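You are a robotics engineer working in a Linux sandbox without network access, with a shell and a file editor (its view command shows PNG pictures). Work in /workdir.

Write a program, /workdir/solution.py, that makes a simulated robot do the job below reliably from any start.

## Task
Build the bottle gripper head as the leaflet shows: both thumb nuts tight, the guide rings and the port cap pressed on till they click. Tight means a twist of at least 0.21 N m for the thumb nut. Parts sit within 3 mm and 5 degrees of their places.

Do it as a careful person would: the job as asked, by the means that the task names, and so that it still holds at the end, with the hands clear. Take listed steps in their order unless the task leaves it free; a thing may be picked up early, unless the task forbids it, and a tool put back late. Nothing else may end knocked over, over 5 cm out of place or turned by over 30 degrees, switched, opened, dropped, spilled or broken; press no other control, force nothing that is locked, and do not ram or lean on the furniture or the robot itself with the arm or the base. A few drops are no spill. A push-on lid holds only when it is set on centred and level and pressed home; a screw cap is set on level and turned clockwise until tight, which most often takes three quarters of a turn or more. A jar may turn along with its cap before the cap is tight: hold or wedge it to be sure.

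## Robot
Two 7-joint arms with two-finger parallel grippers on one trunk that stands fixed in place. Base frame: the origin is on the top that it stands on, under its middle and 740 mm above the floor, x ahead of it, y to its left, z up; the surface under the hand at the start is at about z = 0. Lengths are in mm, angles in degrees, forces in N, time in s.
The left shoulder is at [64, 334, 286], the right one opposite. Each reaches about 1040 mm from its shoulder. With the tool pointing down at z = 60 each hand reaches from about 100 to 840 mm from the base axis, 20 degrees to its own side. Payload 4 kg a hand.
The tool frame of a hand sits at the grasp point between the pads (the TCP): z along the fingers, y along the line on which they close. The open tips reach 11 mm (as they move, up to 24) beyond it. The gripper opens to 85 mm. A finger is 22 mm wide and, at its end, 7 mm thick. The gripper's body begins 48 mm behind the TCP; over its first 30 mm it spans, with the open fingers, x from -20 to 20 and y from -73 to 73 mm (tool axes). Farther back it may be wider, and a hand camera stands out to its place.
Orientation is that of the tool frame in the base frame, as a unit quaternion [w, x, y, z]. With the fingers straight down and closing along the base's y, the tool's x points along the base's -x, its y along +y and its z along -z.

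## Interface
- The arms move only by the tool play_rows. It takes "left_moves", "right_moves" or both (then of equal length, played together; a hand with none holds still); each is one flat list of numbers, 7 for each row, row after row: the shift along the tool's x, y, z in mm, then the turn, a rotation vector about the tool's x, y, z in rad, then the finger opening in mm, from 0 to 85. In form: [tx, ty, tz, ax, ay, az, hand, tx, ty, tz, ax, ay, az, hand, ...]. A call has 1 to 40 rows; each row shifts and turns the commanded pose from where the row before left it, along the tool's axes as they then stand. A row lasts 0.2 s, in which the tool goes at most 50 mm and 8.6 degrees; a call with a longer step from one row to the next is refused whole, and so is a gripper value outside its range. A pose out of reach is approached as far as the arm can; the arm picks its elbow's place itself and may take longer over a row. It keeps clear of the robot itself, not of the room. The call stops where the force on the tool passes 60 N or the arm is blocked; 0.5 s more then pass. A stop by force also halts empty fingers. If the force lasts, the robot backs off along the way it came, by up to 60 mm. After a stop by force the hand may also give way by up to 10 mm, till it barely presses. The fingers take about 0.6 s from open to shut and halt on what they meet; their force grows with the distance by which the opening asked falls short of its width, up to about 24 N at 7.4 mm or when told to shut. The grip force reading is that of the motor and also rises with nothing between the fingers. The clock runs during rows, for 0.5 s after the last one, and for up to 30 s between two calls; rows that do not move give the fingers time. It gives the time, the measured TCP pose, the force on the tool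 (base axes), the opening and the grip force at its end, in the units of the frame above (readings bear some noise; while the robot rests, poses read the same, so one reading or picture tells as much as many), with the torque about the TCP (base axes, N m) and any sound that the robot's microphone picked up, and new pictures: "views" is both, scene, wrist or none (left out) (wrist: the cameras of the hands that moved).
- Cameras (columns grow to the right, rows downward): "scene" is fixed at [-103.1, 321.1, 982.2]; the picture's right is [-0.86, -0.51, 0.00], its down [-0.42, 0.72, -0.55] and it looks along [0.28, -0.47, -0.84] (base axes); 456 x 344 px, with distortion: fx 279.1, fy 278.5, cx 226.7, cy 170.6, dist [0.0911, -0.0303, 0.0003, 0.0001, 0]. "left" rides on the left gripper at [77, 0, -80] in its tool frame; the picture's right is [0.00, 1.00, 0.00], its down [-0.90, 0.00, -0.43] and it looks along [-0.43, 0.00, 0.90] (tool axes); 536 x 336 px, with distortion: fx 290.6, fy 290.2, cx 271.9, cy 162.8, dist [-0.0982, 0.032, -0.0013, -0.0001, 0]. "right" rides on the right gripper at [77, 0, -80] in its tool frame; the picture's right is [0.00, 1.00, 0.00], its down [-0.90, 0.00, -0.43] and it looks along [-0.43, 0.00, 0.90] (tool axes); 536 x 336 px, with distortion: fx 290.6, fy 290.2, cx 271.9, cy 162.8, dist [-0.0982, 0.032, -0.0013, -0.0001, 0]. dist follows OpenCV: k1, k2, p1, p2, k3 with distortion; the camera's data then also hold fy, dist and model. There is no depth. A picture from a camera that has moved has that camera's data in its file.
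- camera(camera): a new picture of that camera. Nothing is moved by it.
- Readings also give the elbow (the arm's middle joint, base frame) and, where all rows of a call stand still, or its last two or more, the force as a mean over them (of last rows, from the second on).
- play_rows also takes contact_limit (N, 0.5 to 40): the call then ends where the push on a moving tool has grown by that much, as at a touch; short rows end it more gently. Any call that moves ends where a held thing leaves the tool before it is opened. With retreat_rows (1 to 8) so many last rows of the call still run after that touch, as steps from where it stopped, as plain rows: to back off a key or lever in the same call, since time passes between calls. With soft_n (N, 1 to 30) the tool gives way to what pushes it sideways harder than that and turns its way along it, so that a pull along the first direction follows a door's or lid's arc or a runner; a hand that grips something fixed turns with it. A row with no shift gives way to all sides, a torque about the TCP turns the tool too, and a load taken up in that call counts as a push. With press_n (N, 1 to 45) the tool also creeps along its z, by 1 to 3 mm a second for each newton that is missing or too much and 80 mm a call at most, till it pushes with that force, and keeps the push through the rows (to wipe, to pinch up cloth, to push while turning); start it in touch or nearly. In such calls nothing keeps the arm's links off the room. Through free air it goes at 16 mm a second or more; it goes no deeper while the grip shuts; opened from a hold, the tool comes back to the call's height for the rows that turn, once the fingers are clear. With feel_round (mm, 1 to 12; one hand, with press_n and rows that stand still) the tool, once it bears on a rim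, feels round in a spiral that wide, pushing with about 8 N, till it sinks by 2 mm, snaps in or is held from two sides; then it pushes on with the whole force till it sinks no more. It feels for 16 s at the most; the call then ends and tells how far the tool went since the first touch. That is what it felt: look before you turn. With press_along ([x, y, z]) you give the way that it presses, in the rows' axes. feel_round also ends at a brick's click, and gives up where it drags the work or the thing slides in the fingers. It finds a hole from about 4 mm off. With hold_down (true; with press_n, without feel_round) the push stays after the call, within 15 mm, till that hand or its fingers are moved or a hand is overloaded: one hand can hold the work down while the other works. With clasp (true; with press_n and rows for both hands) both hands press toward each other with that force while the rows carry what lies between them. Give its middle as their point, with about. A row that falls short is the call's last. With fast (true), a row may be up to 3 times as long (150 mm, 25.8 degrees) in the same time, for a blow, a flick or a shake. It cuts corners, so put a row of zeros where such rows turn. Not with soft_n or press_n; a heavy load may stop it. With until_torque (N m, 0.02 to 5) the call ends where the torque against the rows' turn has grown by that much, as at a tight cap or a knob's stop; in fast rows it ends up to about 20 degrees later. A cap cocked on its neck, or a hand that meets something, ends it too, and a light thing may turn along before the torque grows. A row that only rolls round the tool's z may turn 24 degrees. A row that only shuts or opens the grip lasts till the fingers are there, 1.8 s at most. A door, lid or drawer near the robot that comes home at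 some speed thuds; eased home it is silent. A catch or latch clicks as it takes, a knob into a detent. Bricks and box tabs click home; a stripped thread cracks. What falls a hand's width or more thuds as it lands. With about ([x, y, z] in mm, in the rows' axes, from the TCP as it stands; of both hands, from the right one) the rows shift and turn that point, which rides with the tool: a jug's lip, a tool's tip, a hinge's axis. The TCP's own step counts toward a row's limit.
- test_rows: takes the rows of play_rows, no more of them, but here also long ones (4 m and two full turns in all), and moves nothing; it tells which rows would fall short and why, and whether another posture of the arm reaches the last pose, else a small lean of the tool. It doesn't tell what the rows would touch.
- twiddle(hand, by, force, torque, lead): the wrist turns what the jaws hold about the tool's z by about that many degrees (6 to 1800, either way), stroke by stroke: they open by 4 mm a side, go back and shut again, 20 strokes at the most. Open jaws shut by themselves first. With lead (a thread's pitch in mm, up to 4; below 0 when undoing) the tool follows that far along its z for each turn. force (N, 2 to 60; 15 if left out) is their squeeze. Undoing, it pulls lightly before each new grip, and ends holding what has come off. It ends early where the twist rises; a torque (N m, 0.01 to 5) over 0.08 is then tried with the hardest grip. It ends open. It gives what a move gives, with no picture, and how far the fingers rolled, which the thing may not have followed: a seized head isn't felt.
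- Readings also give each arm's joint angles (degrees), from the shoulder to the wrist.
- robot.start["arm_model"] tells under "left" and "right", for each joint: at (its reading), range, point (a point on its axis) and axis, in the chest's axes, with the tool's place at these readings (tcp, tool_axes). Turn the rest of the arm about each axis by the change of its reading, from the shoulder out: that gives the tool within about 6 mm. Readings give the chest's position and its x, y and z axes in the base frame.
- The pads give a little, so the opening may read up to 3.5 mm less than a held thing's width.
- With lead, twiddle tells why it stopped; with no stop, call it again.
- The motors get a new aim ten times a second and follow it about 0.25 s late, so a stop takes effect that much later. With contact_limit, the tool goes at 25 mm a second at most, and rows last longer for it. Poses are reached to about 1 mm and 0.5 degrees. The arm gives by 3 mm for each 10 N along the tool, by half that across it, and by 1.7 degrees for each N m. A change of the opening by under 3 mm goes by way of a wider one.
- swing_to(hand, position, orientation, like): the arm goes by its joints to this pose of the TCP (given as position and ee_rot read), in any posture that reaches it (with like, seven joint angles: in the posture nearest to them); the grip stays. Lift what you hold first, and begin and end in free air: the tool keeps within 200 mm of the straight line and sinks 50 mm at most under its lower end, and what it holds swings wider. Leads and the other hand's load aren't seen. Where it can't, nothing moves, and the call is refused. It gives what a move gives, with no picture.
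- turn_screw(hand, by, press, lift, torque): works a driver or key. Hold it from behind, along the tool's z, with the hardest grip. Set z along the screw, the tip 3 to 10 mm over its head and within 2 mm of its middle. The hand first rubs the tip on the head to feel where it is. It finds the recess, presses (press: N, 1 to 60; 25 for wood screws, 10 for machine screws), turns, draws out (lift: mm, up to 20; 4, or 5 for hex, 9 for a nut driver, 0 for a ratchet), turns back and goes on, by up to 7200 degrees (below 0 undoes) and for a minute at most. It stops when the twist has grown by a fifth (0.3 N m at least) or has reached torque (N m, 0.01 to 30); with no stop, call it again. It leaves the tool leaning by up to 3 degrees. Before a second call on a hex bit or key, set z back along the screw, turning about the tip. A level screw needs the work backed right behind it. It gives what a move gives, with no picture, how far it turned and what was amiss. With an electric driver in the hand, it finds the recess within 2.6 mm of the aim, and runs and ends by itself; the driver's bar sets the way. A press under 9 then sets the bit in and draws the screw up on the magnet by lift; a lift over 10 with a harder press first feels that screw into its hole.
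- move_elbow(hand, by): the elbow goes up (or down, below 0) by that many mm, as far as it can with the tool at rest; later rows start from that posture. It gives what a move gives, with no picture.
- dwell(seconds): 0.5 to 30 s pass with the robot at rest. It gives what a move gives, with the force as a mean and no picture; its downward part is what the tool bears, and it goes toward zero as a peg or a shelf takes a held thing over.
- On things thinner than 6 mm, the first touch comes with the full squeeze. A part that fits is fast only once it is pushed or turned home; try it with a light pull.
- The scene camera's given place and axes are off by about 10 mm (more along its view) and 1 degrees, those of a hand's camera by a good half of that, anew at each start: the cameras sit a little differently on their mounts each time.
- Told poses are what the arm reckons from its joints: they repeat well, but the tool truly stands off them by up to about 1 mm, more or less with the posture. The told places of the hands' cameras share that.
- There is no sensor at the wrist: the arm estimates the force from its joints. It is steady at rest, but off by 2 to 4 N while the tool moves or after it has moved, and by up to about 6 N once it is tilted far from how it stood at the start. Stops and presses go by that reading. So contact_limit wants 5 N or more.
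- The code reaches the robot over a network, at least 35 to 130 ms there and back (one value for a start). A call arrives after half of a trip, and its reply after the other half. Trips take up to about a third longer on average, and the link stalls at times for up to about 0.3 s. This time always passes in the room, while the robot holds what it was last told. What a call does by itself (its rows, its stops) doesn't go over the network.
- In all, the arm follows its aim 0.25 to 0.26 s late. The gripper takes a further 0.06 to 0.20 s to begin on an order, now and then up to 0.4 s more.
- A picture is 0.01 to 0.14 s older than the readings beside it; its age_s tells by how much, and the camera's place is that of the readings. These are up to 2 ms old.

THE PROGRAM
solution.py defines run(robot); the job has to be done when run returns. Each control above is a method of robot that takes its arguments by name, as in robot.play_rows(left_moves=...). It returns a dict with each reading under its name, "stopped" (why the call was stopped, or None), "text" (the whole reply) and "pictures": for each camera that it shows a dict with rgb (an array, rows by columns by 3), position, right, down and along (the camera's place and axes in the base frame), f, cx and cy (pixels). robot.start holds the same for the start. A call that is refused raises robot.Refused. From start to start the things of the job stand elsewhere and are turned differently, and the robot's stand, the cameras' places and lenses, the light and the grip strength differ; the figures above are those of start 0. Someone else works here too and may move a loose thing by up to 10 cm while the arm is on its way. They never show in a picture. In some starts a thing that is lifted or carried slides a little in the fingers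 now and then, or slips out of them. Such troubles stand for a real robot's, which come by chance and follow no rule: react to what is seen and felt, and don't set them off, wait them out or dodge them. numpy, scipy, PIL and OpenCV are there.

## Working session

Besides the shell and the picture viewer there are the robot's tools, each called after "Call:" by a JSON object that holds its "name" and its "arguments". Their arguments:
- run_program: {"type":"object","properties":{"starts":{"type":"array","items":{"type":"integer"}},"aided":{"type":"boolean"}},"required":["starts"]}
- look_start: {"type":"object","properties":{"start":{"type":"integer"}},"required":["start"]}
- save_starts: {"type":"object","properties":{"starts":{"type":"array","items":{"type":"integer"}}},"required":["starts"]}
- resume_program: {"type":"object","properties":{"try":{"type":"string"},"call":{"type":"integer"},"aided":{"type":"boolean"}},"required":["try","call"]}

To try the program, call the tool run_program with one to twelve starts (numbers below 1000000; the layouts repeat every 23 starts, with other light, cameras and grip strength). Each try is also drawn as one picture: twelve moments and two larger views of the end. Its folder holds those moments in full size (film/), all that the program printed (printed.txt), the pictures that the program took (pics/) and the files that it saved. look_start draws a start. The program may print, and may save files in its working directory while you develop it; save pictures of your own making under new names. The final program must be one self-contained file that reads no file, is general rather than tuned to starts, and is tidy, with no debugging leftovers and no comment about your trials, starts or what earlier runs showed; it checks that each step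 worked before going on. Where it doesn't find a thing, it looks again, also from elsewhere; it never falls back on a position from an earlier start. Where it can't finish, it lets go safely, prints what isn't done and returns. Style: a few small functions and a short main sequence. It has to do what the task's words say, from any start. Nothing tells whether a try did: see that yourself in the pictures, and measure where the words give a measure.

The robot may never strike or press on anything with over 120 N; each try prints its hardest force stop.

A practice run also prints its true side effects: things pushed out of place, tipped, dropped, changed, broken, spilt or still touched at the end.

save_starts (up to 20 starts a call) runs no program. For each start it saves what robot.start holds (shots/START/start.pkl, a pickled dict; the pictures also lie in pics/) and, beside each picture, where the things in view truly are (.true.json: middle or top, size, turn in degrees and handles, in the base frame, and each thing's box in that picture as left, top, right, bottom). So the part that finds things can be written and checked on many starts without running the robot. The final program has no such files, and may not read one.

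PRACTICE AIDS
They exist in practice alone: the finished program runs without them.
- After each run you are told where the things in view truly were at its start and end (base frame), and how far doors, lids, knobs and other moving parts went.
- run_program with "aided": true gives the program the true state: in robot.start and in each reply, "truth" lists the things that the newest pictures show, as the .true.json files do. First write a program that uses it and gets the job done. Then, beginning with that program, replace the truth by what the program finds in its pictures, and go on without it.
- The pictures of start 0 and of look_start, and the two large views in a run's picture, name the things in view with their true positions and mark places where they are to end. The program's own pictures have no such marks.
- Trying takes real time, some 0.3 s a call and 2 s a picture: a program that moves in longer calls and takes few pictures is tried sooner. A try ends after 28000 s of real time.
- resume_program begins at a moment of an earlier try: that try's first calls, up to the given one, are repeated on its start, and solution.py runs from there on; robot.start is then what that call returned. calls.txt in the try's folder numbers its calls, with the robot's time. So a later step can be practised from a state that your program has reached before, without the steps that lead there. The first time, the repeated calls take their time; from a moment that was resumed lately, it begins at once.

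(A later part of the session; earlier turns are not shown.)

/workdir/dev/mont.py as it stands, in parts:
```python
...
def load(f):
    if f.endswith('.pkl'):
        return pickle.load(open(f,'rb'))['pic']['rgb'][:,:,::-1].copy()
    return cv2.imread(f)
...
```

View /workdir/view/a.png

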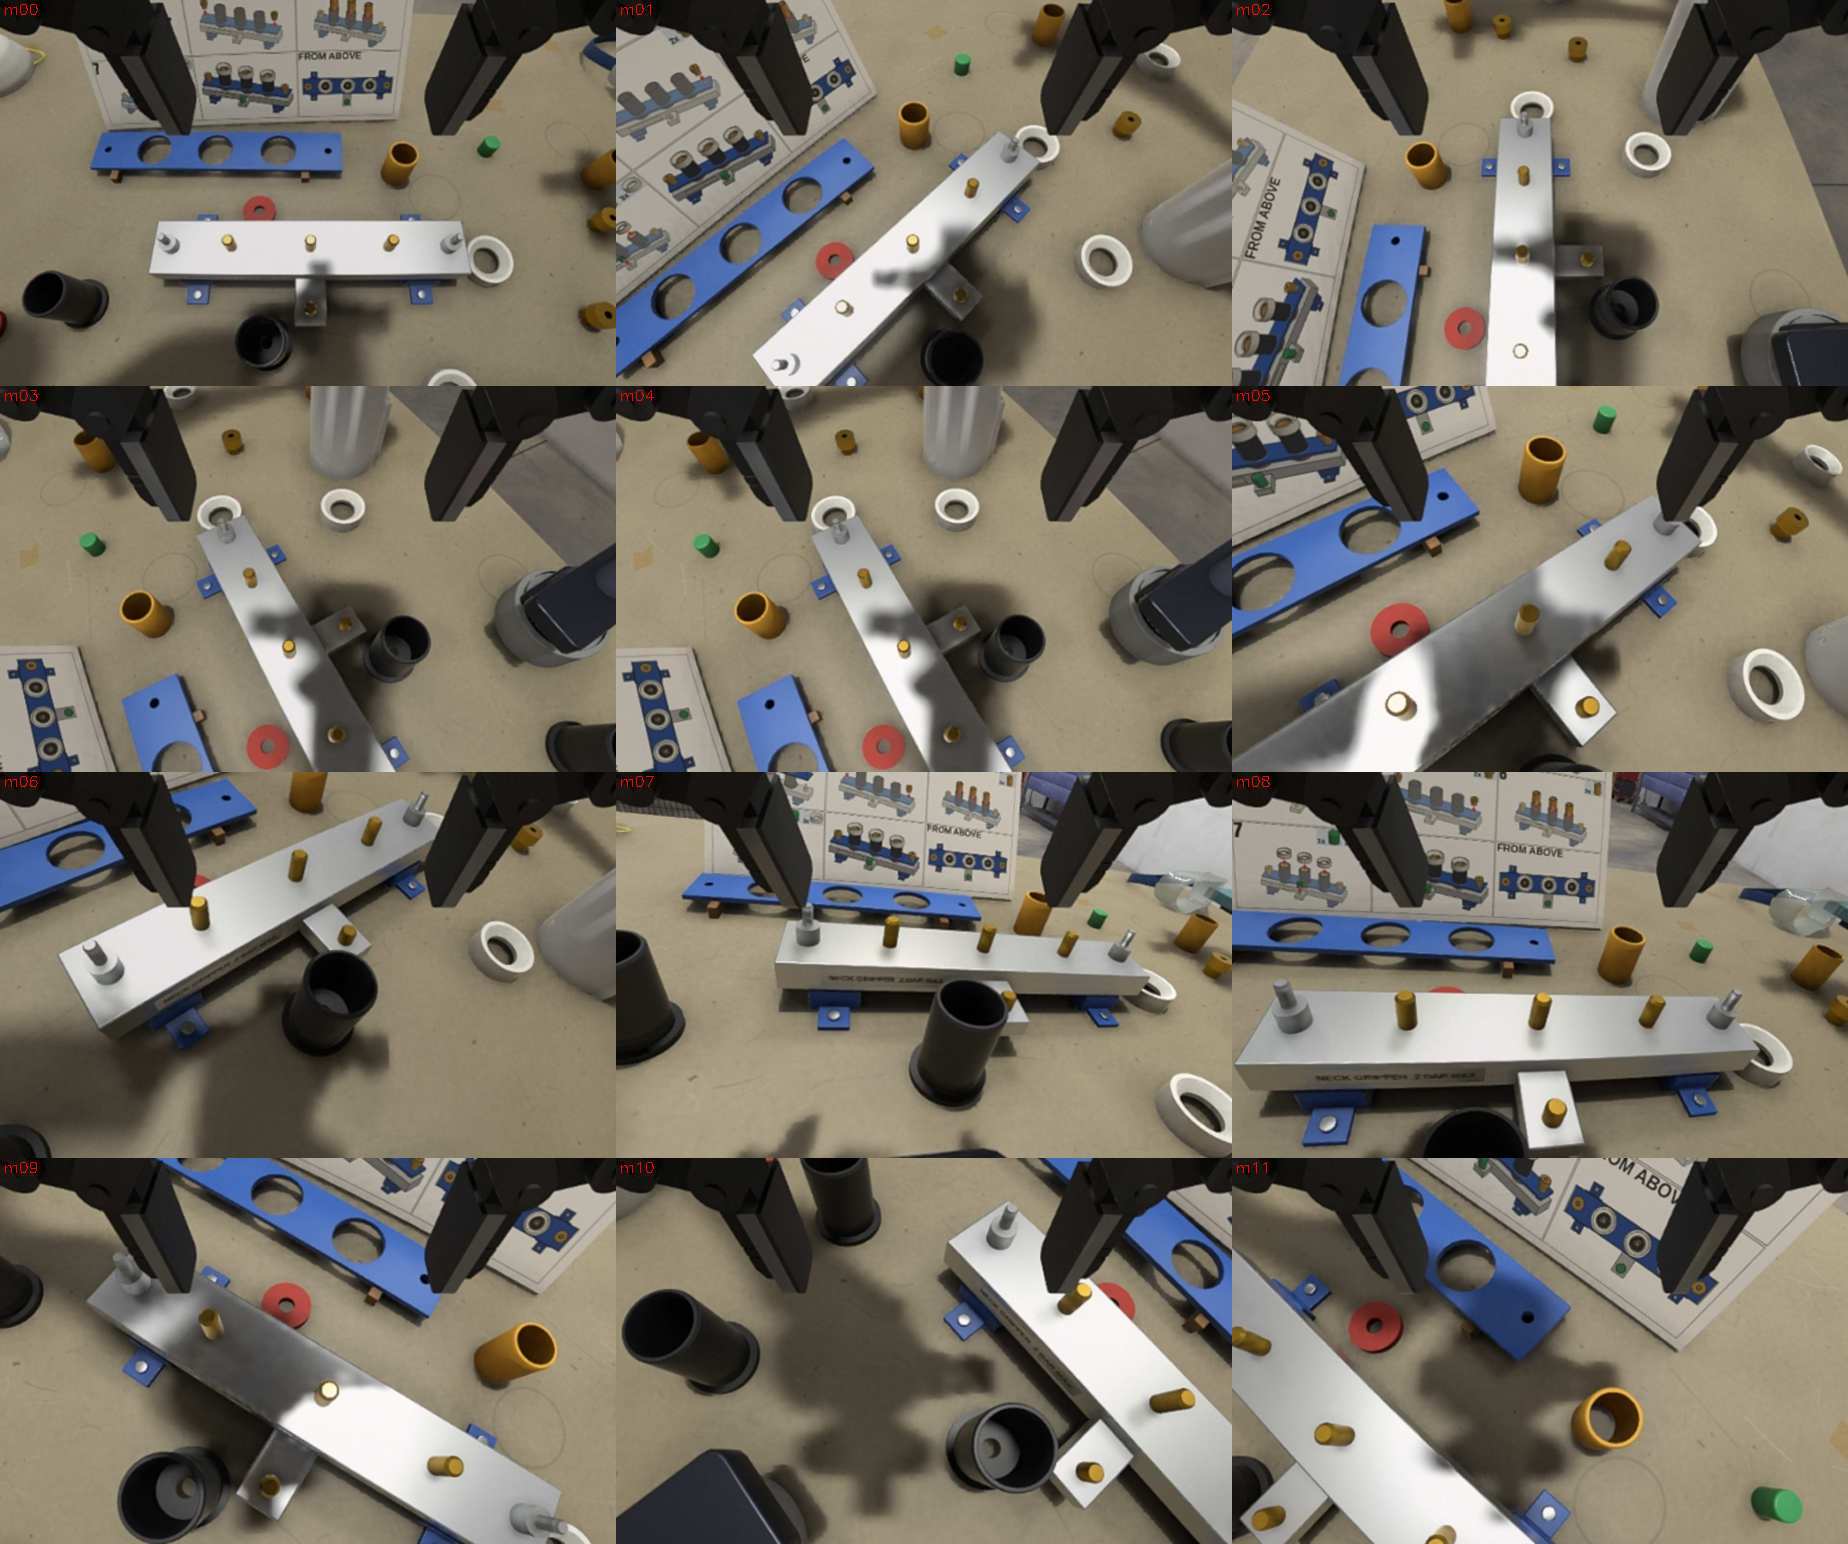

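View /workdir/view/c.png

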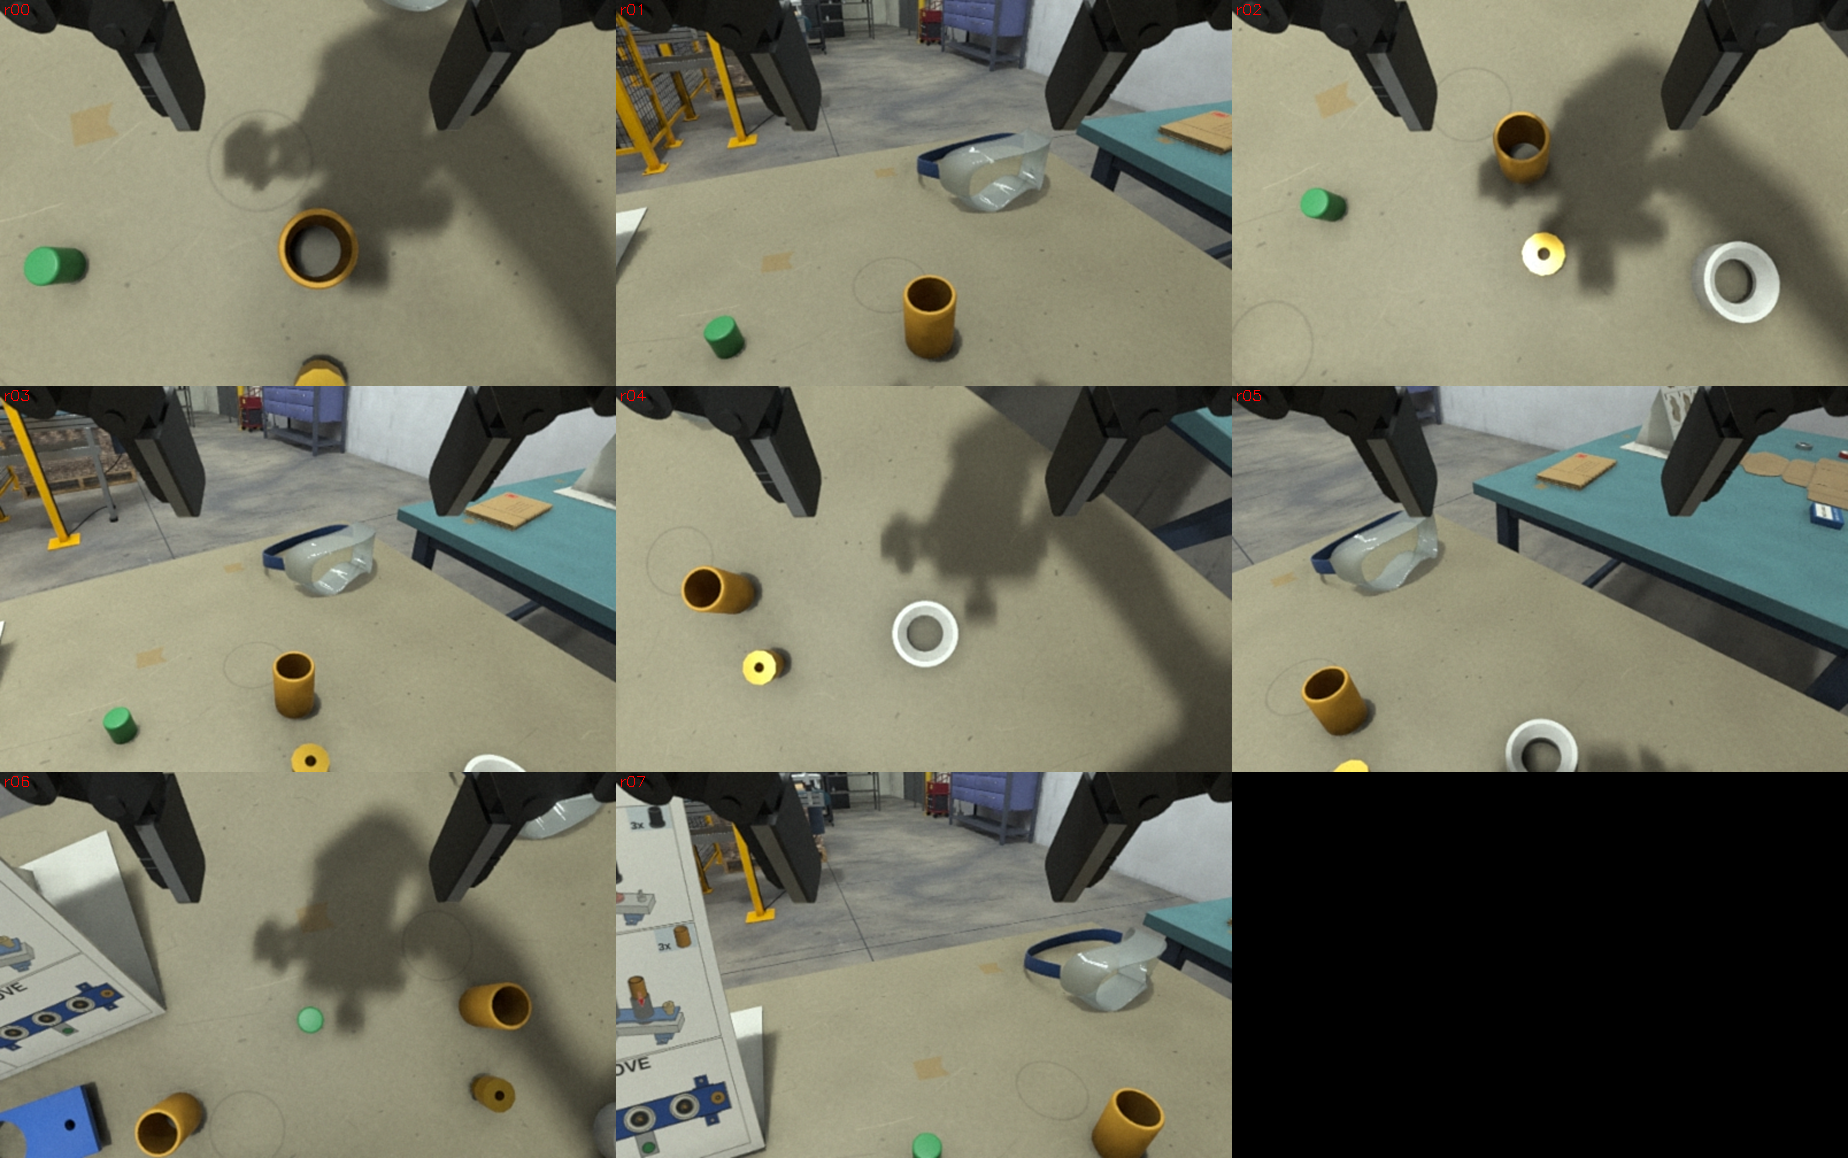

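```bash
cd /workdir; cat > dev/geo.py <<'EOF'
import numpy as np, cv2, pickle, glob
from scipy.spatial.transform import Rotation as Rot
from scipy.optimize import least_squares
class V:
    def __init__(s, f):
        d = pickle.load(open(f,'rb')); s.d=d; p=d['pic']; s.name=f.split('/')[-1][:-4]
        s.rgb=p['rgb']; s.K=np.array([[p['f'],0,p['cx']],[0,p['fy'],p['cy']],[0,0,1]]); s.dist=np.array(p['dist'])
        M=np.array([p['right'],p['down'],p['along']]).T; u,_,vt=np.linalg.svd(M); s.R0=u@vt; s.c0=np.array(p['position']); s.set(np.zeros(6))
    def set(s,x):
        s.R=s.R0@Rot.from_rotvec(x[3:6]).as_matrix(); s.c=s.c0+s.R0@x[:3]
    def proj(s,P):
        q=(np.atleast_2d(P)-s.c)@s.R; x=q[:,0]/q[:,2]; y=q[:,1]/q[:,2]; k1,k2,p1,p2,_=s.dist; r=x*x+y*y; g=1+k1*r+k2*r*r
        return np.c_[s.K[0,0]*(x*g+2*p1*x*y+p2*(r+2*x*x))+s.K[0,2], s.K[1,1]*(y*g+p1*(r+2*y*y)+2*p2*x*y)+s.K[1,2]]
    def norm(s,uv):
        return cv2.undistortPoints(np.array(uv,float).reshape(-1,1,2),s.K,s.dist).reshape(-1,2)
    def ray(s,uv):
        n=s.norm(uv); d=np.c_[n,np.ones(len(n))]@s.R.T; return d/np.linalg.norm(d,axis=1)[:,None]
    def hit(s,uv,z):
        d=s.ray(uv); return s.c+d*((z-s.c[2])/d[:,2])[:,None]
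def calib(vs):
    sift=cv2.SIFT_create(contrastThreshold=0.008)
    F=[]
    for v in vs:
        g=cv2.cvtColor(v.rgb,cv2.COLOR_RGB2GRAY); m=np.full(g.shape,255,np.uint8); m[205:,:185]=0; m[205:,355:]=0
        k,d=sift.detectAndCompute(g,m); F.append((np.array([a.pt for a in k])-0.25,d))
    pairs=[]
    for i in range(len(vs)):
        for j in range(i):
            if np.linalg.norm(vs[i].c-vs[j].c)<20: continue
            m=cv2.BFMatcher().knnMatch(F[i][1],F[j][1],k=2); m=[a for a,b in m if a.distance<0.75*b.distance]
            if len(m)<5: continue
            a=vs[i].norm(F[i][0][[x.queryIdx for x in m]]); b=vs[j].norm(F[j][0][[x.trainIdx for x in m]])
            pairs.append([i,j,np.c_[a,np.ones(len(a))],np.c_[b,np.ones(len(b))]])
    def res1(p):
        i,j,a,b=p; A=a@vs[i].R.T; B=b@vs[j].R.T; t=vs[j].c-vs[i].c
        na=np.cross(B,t); nb=np.cross(A,t)
        return 290*np.sum(A*na,1)/np.sqrt(np.sum(na**2,1)+np.sum(nb**2,1))
    def res(x):
        for v in vs: v.set(x)
        return np.concatenate([res1(p) for p in pairs])
    x=np.zeros(6)
    for th in (12,4,1.5,1.0):
        res(x)
        for p in pairs:
            k=np.abs(res1(p))<th*1.5; p[2]=p[2][k]; p[3]=p[3][k]
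        r=least_squares(res,x,loss='cauchy',f_scale=th/3,x_scale=[1,1,1,.005,.005,.005]); x=r.x
        print(th,len(r.fun),np.round(x[:3],2),np.round(np.degrees(x[3:]),3),np.median(np.abs(r.fun)))
    print('sd',np.sqrt(np.diag(np.linalg.inv(r.jac.T@r.jac)))*0.3*[1,1,1,57,57,57])
    res(x); return x
if __name__=='__main__':
    L=[V(f) for f in sorted(glob.glob('runs/005_start3/[ml]*.pkl')+glob.glob('runs/004_start3/*.pkl'))]
    xl=calib(L)
    R=[V(f) for f in sorted(glob.glob('runs/005_start3/r*.pkl'))]
    xr=calib(R)
    np.save('dev/cal3.npy',np.array([xl,xr]))
EOF
python3 dev/geo.py
```

```text
12 19345 [ 1.58  0.04 -3.85] [-0.108  0.334 -0.026] 0.2635944543364202
4 16722 [ 2.37  0.17 -4.25] [-0.109  0.23  -0.048] 0.19261874695984765
1.5 15337 [ 2.4   0.27 -4.32] [-0.103  0.226 -0.052] 0.1716709653639594
1.0 14895 [ 2.41  0.29 -4.33] [-0.102  0.226 -0.052] 0.1644844245068929
sd [0.03434351 0.04333035 0.02883879 0.00444679 0.00459961 0.00220914]
12 2376 [ 3.26 -0.97 -6.84] [0.416 0.465 0.375] 0.3178422598589506
4 2031 [ 4.8  -0.99 -6.87] [0.411 0.352 0.243] 0.2271330879799872
1.5 1859 [ 4.79 -0.87 -6.89] [0.426 0.367 0.198] 0.1946743153937028
1.0 1781 [ 4.75 -0.9  -6.89] [0.425 0.373 0.193] 0.17798398119946746
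sd [0.1167724  0.22238324 0.13802446 0.01601543 0.01241144 0.01841011]
```

```bash
cd /workdir; cat > dev/g2.py <<'EOF'
import sys; sys.path.insert(0,'dev')
from geo import *
cal=np.load('dev/cal3.npy')
def ld(n):
    f=glob.glob(f'runs/00[45]_start3/{n}.pkl')[0]; v=V(f); v.set(cal[1] if n[0]=='r' else cal[0]); return v
def plane(v,o,a,b,ra,rb,s):
    A,B=np.meshgrid(np.arange(*ra,1/s),np.arange(*rb,1/s)); P=np.array(o)+A[...,None]*np.array(a)+B[...,None]*np.array(b)
    uv=v.proj(P.reshape(-1,3)).reshape(*A.shape,2).astype(np.float32)
    return cv2.remap(v.rgb,uv[...,0],uv[...,1],cv2.INTER_CUBIC)
def grid(im,ra,rb,s,st=10):
    im=im.copy(); o=im.copy()
    for a in range(int(np.ceil(ra[0]/st))*st,int(ra[1]),st):
        x=int((a-ra[0])*s); cv2.line(o,(x,0),(x,im.shape[0]),(0,255,255),1)
    for b in range(int(np.ceil(rb[0]/st))*st,int(rb[1]),st):
        y=int((b-rb[0])*s); cv2.line(o,(0,y),(im.shape[1],y),(0,255,255),1)
    im=cv2.addWeighted(im,.75,o,.25,0)
    for a in range(int(np.ceil(ra[0]/st/2))*st*2,int(ra[1]),st*2): cv2.putText(im,str(a),(int((a-ra[0])*s),10),0,.35,(255,0,0))
    for b in range(int(np.ceil(rb[0]/st))*st,int(rb[1]),st): cv2.putText(im,str(b),(0,int((b-rb[0])*s)),0,.35,(255,0,0))
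    return im
if __name__=='__main__':
    ims=[]
    for n in ['m07','m08']:
        ims.append(grid(plane(ld(n),(246,0,0),(0,-1,0),(0,0,-1),(-90,280),(-100,-30),4.5),(-90,280),(-100,-30),4.5))
    ims.append(grid(plane(ld('m00'),(0,0,50),(0,-1,0),(-1,0,0),(-90,280),(-300,-150),4.5),(-90,280),(-300,-150),4.5))
    cv2.imwrite('view/a.png',np.vstack(ims)[:,:,::-1])
EOF
python3 dev/g2.py
```

```text
(no output)
```

View /workdir/view/a.png

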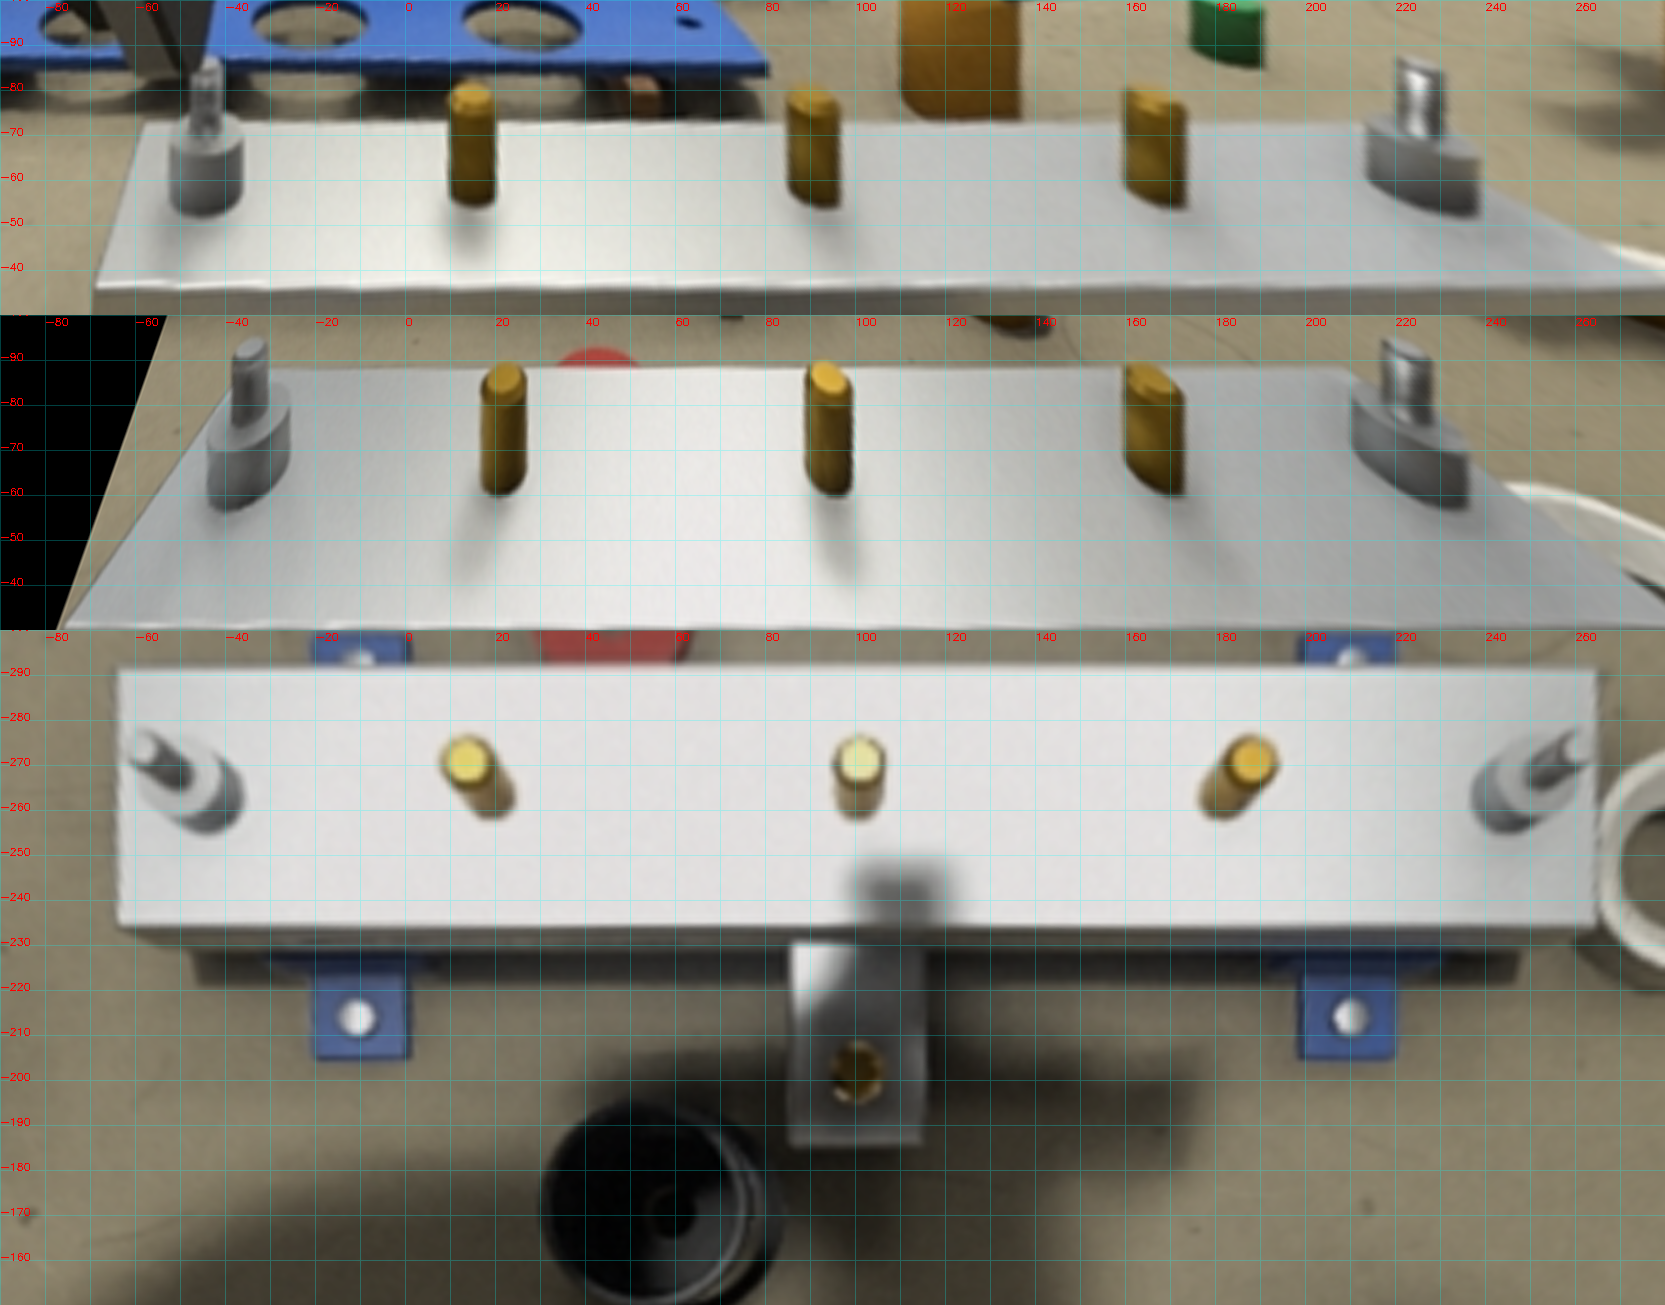

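```bash
cd /workdir; cat > dev/dim.py <<'EOF'
"""dev only: fit free dimensions of lathe/box models to many views"""
import sys; sys.path.insert(0,'dev')
from g2 import *
TH=np.linspace(0,2*np.pi,40,endpoint=False)
def lathe_pts(prof,o,cam):
    P=[];T=[]
    for r,z in prof:
        if abs(r)<1e-6: continue
        P.append(np.c_[r*np.cos(TH),r*np.sin(TH),z+0*TH]+o); T.append(np.c_[-np.sin(TH),np.cos(TH),0*TH])
    c=cam-o; d=np.hypot(c[0],c[1]); az=np.arctan2(c[1],c[0])
    for (r0,z0),(r1,z1) in zip(prof[:-1],prof[1:]):
        if r0==r1 and r0>0:
            for sg in (1,-1):
                a=az+sg*np.arccos(min(1,r0/max(d,1e-3))); z=np.linspace(z0,z1,10)[1:-1]
                P.append(np.c_[r0*np.cos(a)+0*z,r0*np.sin(a)+0*z,z]+o); T.append(np.tile([0,0,1.],(8,1)))
    return np.vstack(P),np.vstack(T)
def lathe_in(prof,o,Q):
    q=Q-o; r=np.hypot(q[...,0],q[...,1]); z=q[...,2]; ins=np.zeros(r.shape,bool)
    pr=list(prof)+[prof[0]]
    for (r0,z0),(r1,z1) in zip(pr[:-1],pr[1:]):
        if z0!=z1: ins^=((z0>z)!=(z1>z))&(r<r0+(z-z0)*(r1-r0)/(z1-z0)-0.15)
    return ins
def box_pts(lo,hi):
    P=[];T=[]
    for ax in range(3):
        o=[a for a in range(3) if a!=ax]
        for s0 in (lo,hi):
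            for s1 in (lo,hi):
                n=20 if ax<2 else 5
                p=np.zeros((n,3)); p[:,ax]=np.linspace(lo[ax],hi[ax],n+2)[1:-1]; p[:,o[0]]=s0[o[0]]; p[:,o[1]]=s1[o[1]]; P.append(p); T.append(np.tile(np.eye(3)[ax],(n,1)))
    return np.vstack(P),np.vstack(T)
def pts(model,v):
    (o,R),shapes=model; cam=(v.c-o)@R; P=[];T=[]
    for s in shapes:
        p,t=lathe_pts(s[1],np.array(s[2],float),cam) if s[0]=='l' else box_pts(s[1],s[2]); P.append(p);T.append(t)
    return np.vstack(P),np.vstack(T),cam
def vis(model,P,cam):
    d=cam-P; d/=np.linalg.norm(d,axis=1)[:,None]; Q=P[:,None]+d[:,None]*np.r_[np.arange(1,20,.7),np.arange(20,150,2.)][None,:,None]
    h=np.zeros(len(P),bool)
    for s in model[1]:
        h|=(lathe_in(s[1],np.array(s[2],float),Q) if s[0]=='l' else np.all((Q>np.array(s[1])+.1)&(Q<np.array(s[2])-.1),-1)).any(1)
    return ~h
def search(v,uv,n,k):
    s=np.arange(-k-1,k+1.01,.25); g=(uv[:,None]+n[:,None]*s[None,:,None]).astype(np.float32)
    if not hasattr(v,'im'): v.im=cv2.GaussianBlur(v.rgb.astype(np.float32),(0,0),.6)
    pr=cv2.remap(v.im,g[...,0],g[...,1],cv2.INTER_CUBIC); G=np.linalg.norm(pr[:,4:]-pr[:,:-4],axis=2); s=s[2:-2]
    pk=(G[:,1:-1]>=G[:,:-2])&(G[:,1:-1]>=G[:,2:]); sc=np.where(pk,G[:,1:-1]*np.exp(-.5*(s[1:-1]/(k*.7))**2),0); i=sc.argmax(1)+1; a=np.arange(len(i))
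    l,m,r=G[a,i-1],G[a,i],G[a,i+1]; off=s[i]+.25*np.clip(.5*(l-r)/np.minimum(l-2*m+r,-1e-6),-.5,.5)
    return off,np.clip((sc.max(1)-4)/20,0,1)
def fit(mk,x0,vs,ks=(5,3,2,1.5,1.5),sd=3.0):
    names=list(x0); x=np.array([x0[n] for n in names],float); xi=x.copy()
    M=lambda x: mk(**dict(zip(names,x)))
    for k in ks:
        obs=[]; m=M(x); o,R=m[0]
        for v in vs:
            P,T,cam=pts(m,v); W=P@R.T+o; uv=v.proj(W); n=v.proj(W+T@R.T*.1)-uv; n=n[:,::-1]*[1,-1]/(np.linalg.norm(n,axis=1)[:,None]+1e-9)
            q=(W-v.c)@v.R
            ok=vis(m,P,cam)&(q[:,2]>30)&(np.abs(q[:,0]/q[:,2])<1.1)&(uv[:,0]>4)&(uv[:,0]<531)&(uv[:,1]>4)&(uv[:,1]<331)&(W[:,2]>.05)
            if not getattr(v,'nof',0): ok&=~((uv[:,1]>212)&(np.abs(uv[:,0]-272)>88))
            if ok.sum()<3: continue
            off,w=search(v,uv[ok],n[ok],k); obs.append((v,ok,uv[ok]+n[ok]*off[:,None],n[ok],w))
        def res(x):
            m=M(x); o,R=m[0]
            return np.concatenate([np.sum((v.proj(pts(m,v)[0][ok]@R.T+o)-t)*n,1)*w for v,ok,t,n,w in obs]+[(x-xi)/sd*.3])
        r=least_squares(res,x,loss='cauchy',f_scale=max(.3,k/5),max_nfev=8); x=r.x
    print({n:round(float(a),2) for n,a in zip(names,x)},'med',np.median(np.abs(r.fun)).round(2))
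    return M(x),obs
def draw(m,obs,z=4,size=None,n=12,cols=4,cell=440):
    o,R=m[0]; ims=[]
    for v,ok,t,nn,w in obs[:n]:
        uv=v.proj(pts(m,v)[0][ok]@R.T+o); c=(uv.min(0)+uv.max(0))/2; z=cell/((uv.max(0)-uv.min(0)).max()+16)
        A=np.array([[z,0,cell/2-z*c[0]],[0,z,cell/2-z*c[1]]]); im=cv2.warpAffine((255*(v.rgb/255.)**.7).astype(np.uint8),A,(cell,cell),flags=cv2.INTER_CUBIC)
        for p in uv: cv2.circle(im,tuple(int(round(a)) for a in A@[*p,1]),1,(0,255,255),-1)
        cv2.putText(im,v.name,(2,12),0,.45,(255,0,0)); ims.append(im)
    while len(ims)%cols: ims.append(np.zeros_like(ims[0]))
    return np.vstack([np.hstack(ims[i:i+cols]) for i in range(0,len(ims),cols)])
def pose(x,y,yaw,z=0): return np.array([x,y,z]),Rot.from_euler('z',yaw,degrees=True).as_matrix()
def manifold(x,y,yaw,top,L,W,px,nr,nh,sx,sr,sh,tr,th,py,pw,pl,pz,ph,fx,fw,fy,fz):
    S=[('b',(-L,-W,top-24),(L,W,top)),('b',(-pw,-pl,pz-14),(pw,-W,pz))]
    for a in (-px,0,px): S.append(('l',[(0,top),(nr,top),(nr,nh),(0,nh)],(a,0,0)))
    for a in (-sx,sx): S.append(('l',[(0,top),(sr,top),(sr,sh),(tr,sh),(tr,th),(0,th)],(a,0,0)))
    S.append(('l',[(0,pz),(nr,pz),(nr,ph),(0,ph)],(0,-py,0)))
    for a in (-fx,fx): S.append(('b',(a-fw,-fy,0),(a+fw,fy,fz)))
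    return pose(x,y,yaw),S
if __name__=='__main__':
    vs=[ld(n) for n in 'm00 m01 m02 m05 m06 m07 m08 m09 m10 m11 top0 top1 top2 top3 top4'.split()]
    x0=dict(x=263,y=-99,yaw=-90,top=50,L=165,W=29,px=80,nr=5,nh=72,sx=144,sr=8,sh=63,tr=3.8,th=81,py=58,pw=14,pl=74,pz=42,ph=58,fx=125,fw=12,fy=57,fz=3)
    m,obs=fit(manifold,x0,vs)
    cv2.imwrite('view/a.png',draw(m,[obs[i] for i in (0,4,5,6,8,11)],cols=3,cell=620)[:,:,::-1])
EOF
time python3 dev/dim.py
```

```text
{'x': 264.88, 'y': -100.65, 'yaw': -90.02, 'top': 44.72, 'L': 166.88, 'W': 29.16, 'px': 82.58, 'nr': 5.86, 'nh': 66.76, 'sx': 147.14, 'sr': 8.95, 'sh': 59.37, 'tr': 3.82, 'th': 77.16, 'py': 62.1, 'pw': 14.15, 'pl': 75.9, 'pz': 44.02, 'ph': 53.72, 'fx': 125.26, 'fw': 11.61, 'fy': 53.97, 'fz': 4.22} med 0.2
real	0m19.674s
user	0m23.253s
sys	0m0.156s
```

View /workdir/view/a.png

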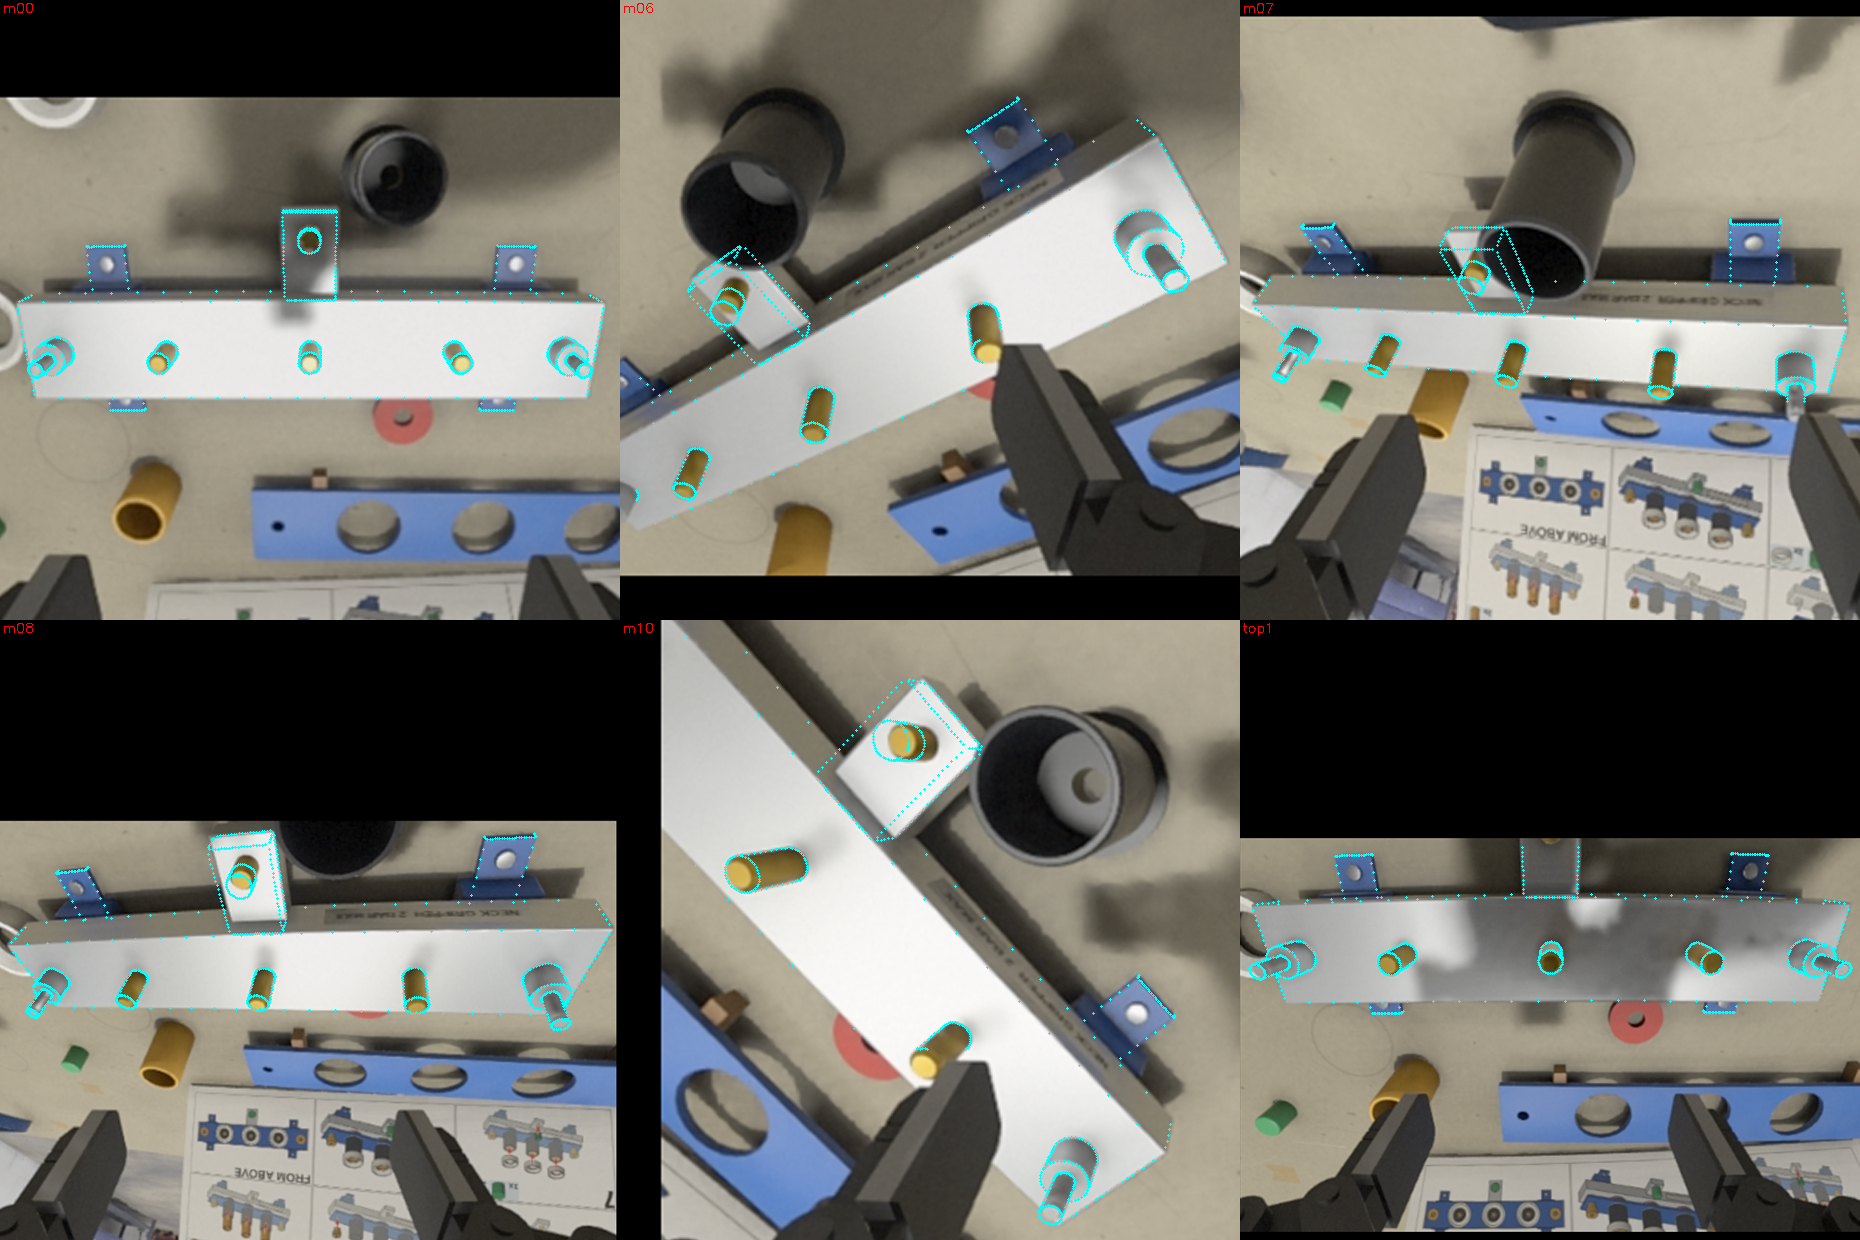

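```bash
cd /workdir; cat > dev/d2.py <<'EOF'
from dim import *
vs=[ld(n) for n in 'm00 m01 m02 m03 m05 m06 m07 m08 m09 m10 m11 top0 top1 top2 top3 top4'.split()]
x0={'x': 264.88, 'y': -100.65, 'yaw': -90.02, 'top': 44.72, 'L': 166.88, 'W': 29.16, 'px': 82.58, 'nr': 5.86, 'nh': 66.76, 'sx': 147.14, 'sr': 8.95, 'sh': 59.37, 'tr': 3.82, 'th': 77.16, 'py': 62.1, 'pw': 14.15, 'pl': 75.9, 'pz': 33, 'ph': 48, 'fx': 125.26, 'fw': 11.61, 'fy': 53.97, 'fz': 4.22}
m,obs=fit(manifold,x0,vs)
ims=[draw(m,[obs[i] for i in (5,6,7,9)],cols=4,cell=440)]
def plate(x,y,yaw,z,L,W,px,r,sx,sr):
    S=[('b',(-L,-W,z-6),(L,W,z))]
    o,R=pose(x,y,yaw)
    return (o,R),S+[('l',[(rr,z+.2),(rr+.01,z+.21)][:1],(a,0,0)) for a,rr in ((-px,r),(0,r),(px,r),(-sx,sr),(sx,sr))]
m,obs=fit(plate,dict(x=404,y=22,yaw=-91,z=20,L=165,W=29,px=82,r=23,sx=146,sr=5),vs)
ims.append(draw(m,[obs[i] for i in (0,8,-3,-2)],cols=4,cell=440))
def bell(x,y,R,r,fh,h,ri,fl,hr):
    return pose(x,y,0),[('l',[(hr,0),(R,0),(R,fh),(r,fh),(r,h),(ri,h),(ri,fl),(hr,fl)],(0,0,0))]
vb=[ld(n) for n in 'm00 m02 m03 m06 m07 m09 m10 l00 l02 top4'.split()]
m,obs=fit(bell,dict(x=172,y=-55,R=27.5,r=22,fh=6,h=70,ri=19.5,fl=15,hr=7),vb)
ims.append(draw(m,[obs[i] for i in (3,4,5,6)],cols=4,cell=440))
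cv2.imwrite('view/a.png',np.vstack(ims)[:,:,::-1])
def ring(x,y,R,h,ri): return pose(x,y,0),[('l',[(ri,0),(R,0),(R,h),(ri,h)],(0,0,0))]
ims=[]
m,obs=fit(ring,dict(x=323,y=-39,R=20,h=8,ri=6.5),[ld(n) for n in 'm11 m05 m09 top2 top3 m02 m03 top0'.split()])
ims.append(draw(m,obs[:4],cols=4,cell=330))
m,obs=fit(ring,dict(x=378,y=-212,R=18.5,h=51,ri=15),[ld(n) for n in 'm11 m05 m09 m08 top2 m02 m03 top0'.split()])
ims.append(draw(m,obs[:4],cols=4,cell=330))
def guide(x,y,R,h,r1,r2,z2,r3): return pose(x,y,0),[('l',[(r3,0),(R,0),(R,h),(r1,h),(r2,z2),(r3,z2)],(0,0,0))]
m,obs=fit(guide,dict(x=117,y=-239,R=27.5,h=20,r1=23,r2=16,z2=10,r3=22.5),[ld(n) for n in 'm05 m06 m07 m03 m01 m02 top4'.split()])
ims.append(draw(m,obs[:4],cols=4,cell=330))
def nut(x,y,R,h,z1,r,ri): return pose(x,y,0),[('l',[(ri,0),(r,0),(r,z1),(R,z1),(R,h),(ri,h)],(0,0,0))]
m,obs=fit(nut,dict(x=304,y=-471,R=14,h=28,z1=14,r=9,ri=4),[ld(n) for n in 'r02 r04 r06 r03 r09 r10 r11 r08'.split()])
ims.append(draw(m,obs[:4],cols=4,cell=330))
cv2.imwrite('view/b.png',np.vstack(ims)[:,:,::-1])
EOF
cd /workdir; PYTHONPATH=dev python3 dev/d2.py
```

```text
Traceback (most recent call last):
  File "/workdir/dev/d2.py", line 1, in <module>
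    from dim import *
  File "/workdir/dev/dim.py", line 3, in <module>
    from g2 import *
  File "/workdir/dev/g2.py", line 2, in <module>
    from geo import *
  File "/workdir/dev/geo.py", line 1, in <module>
    import numpy as np, cv2, pickle, glob
ModuleNotFoundError: No module named 'cv2'
```

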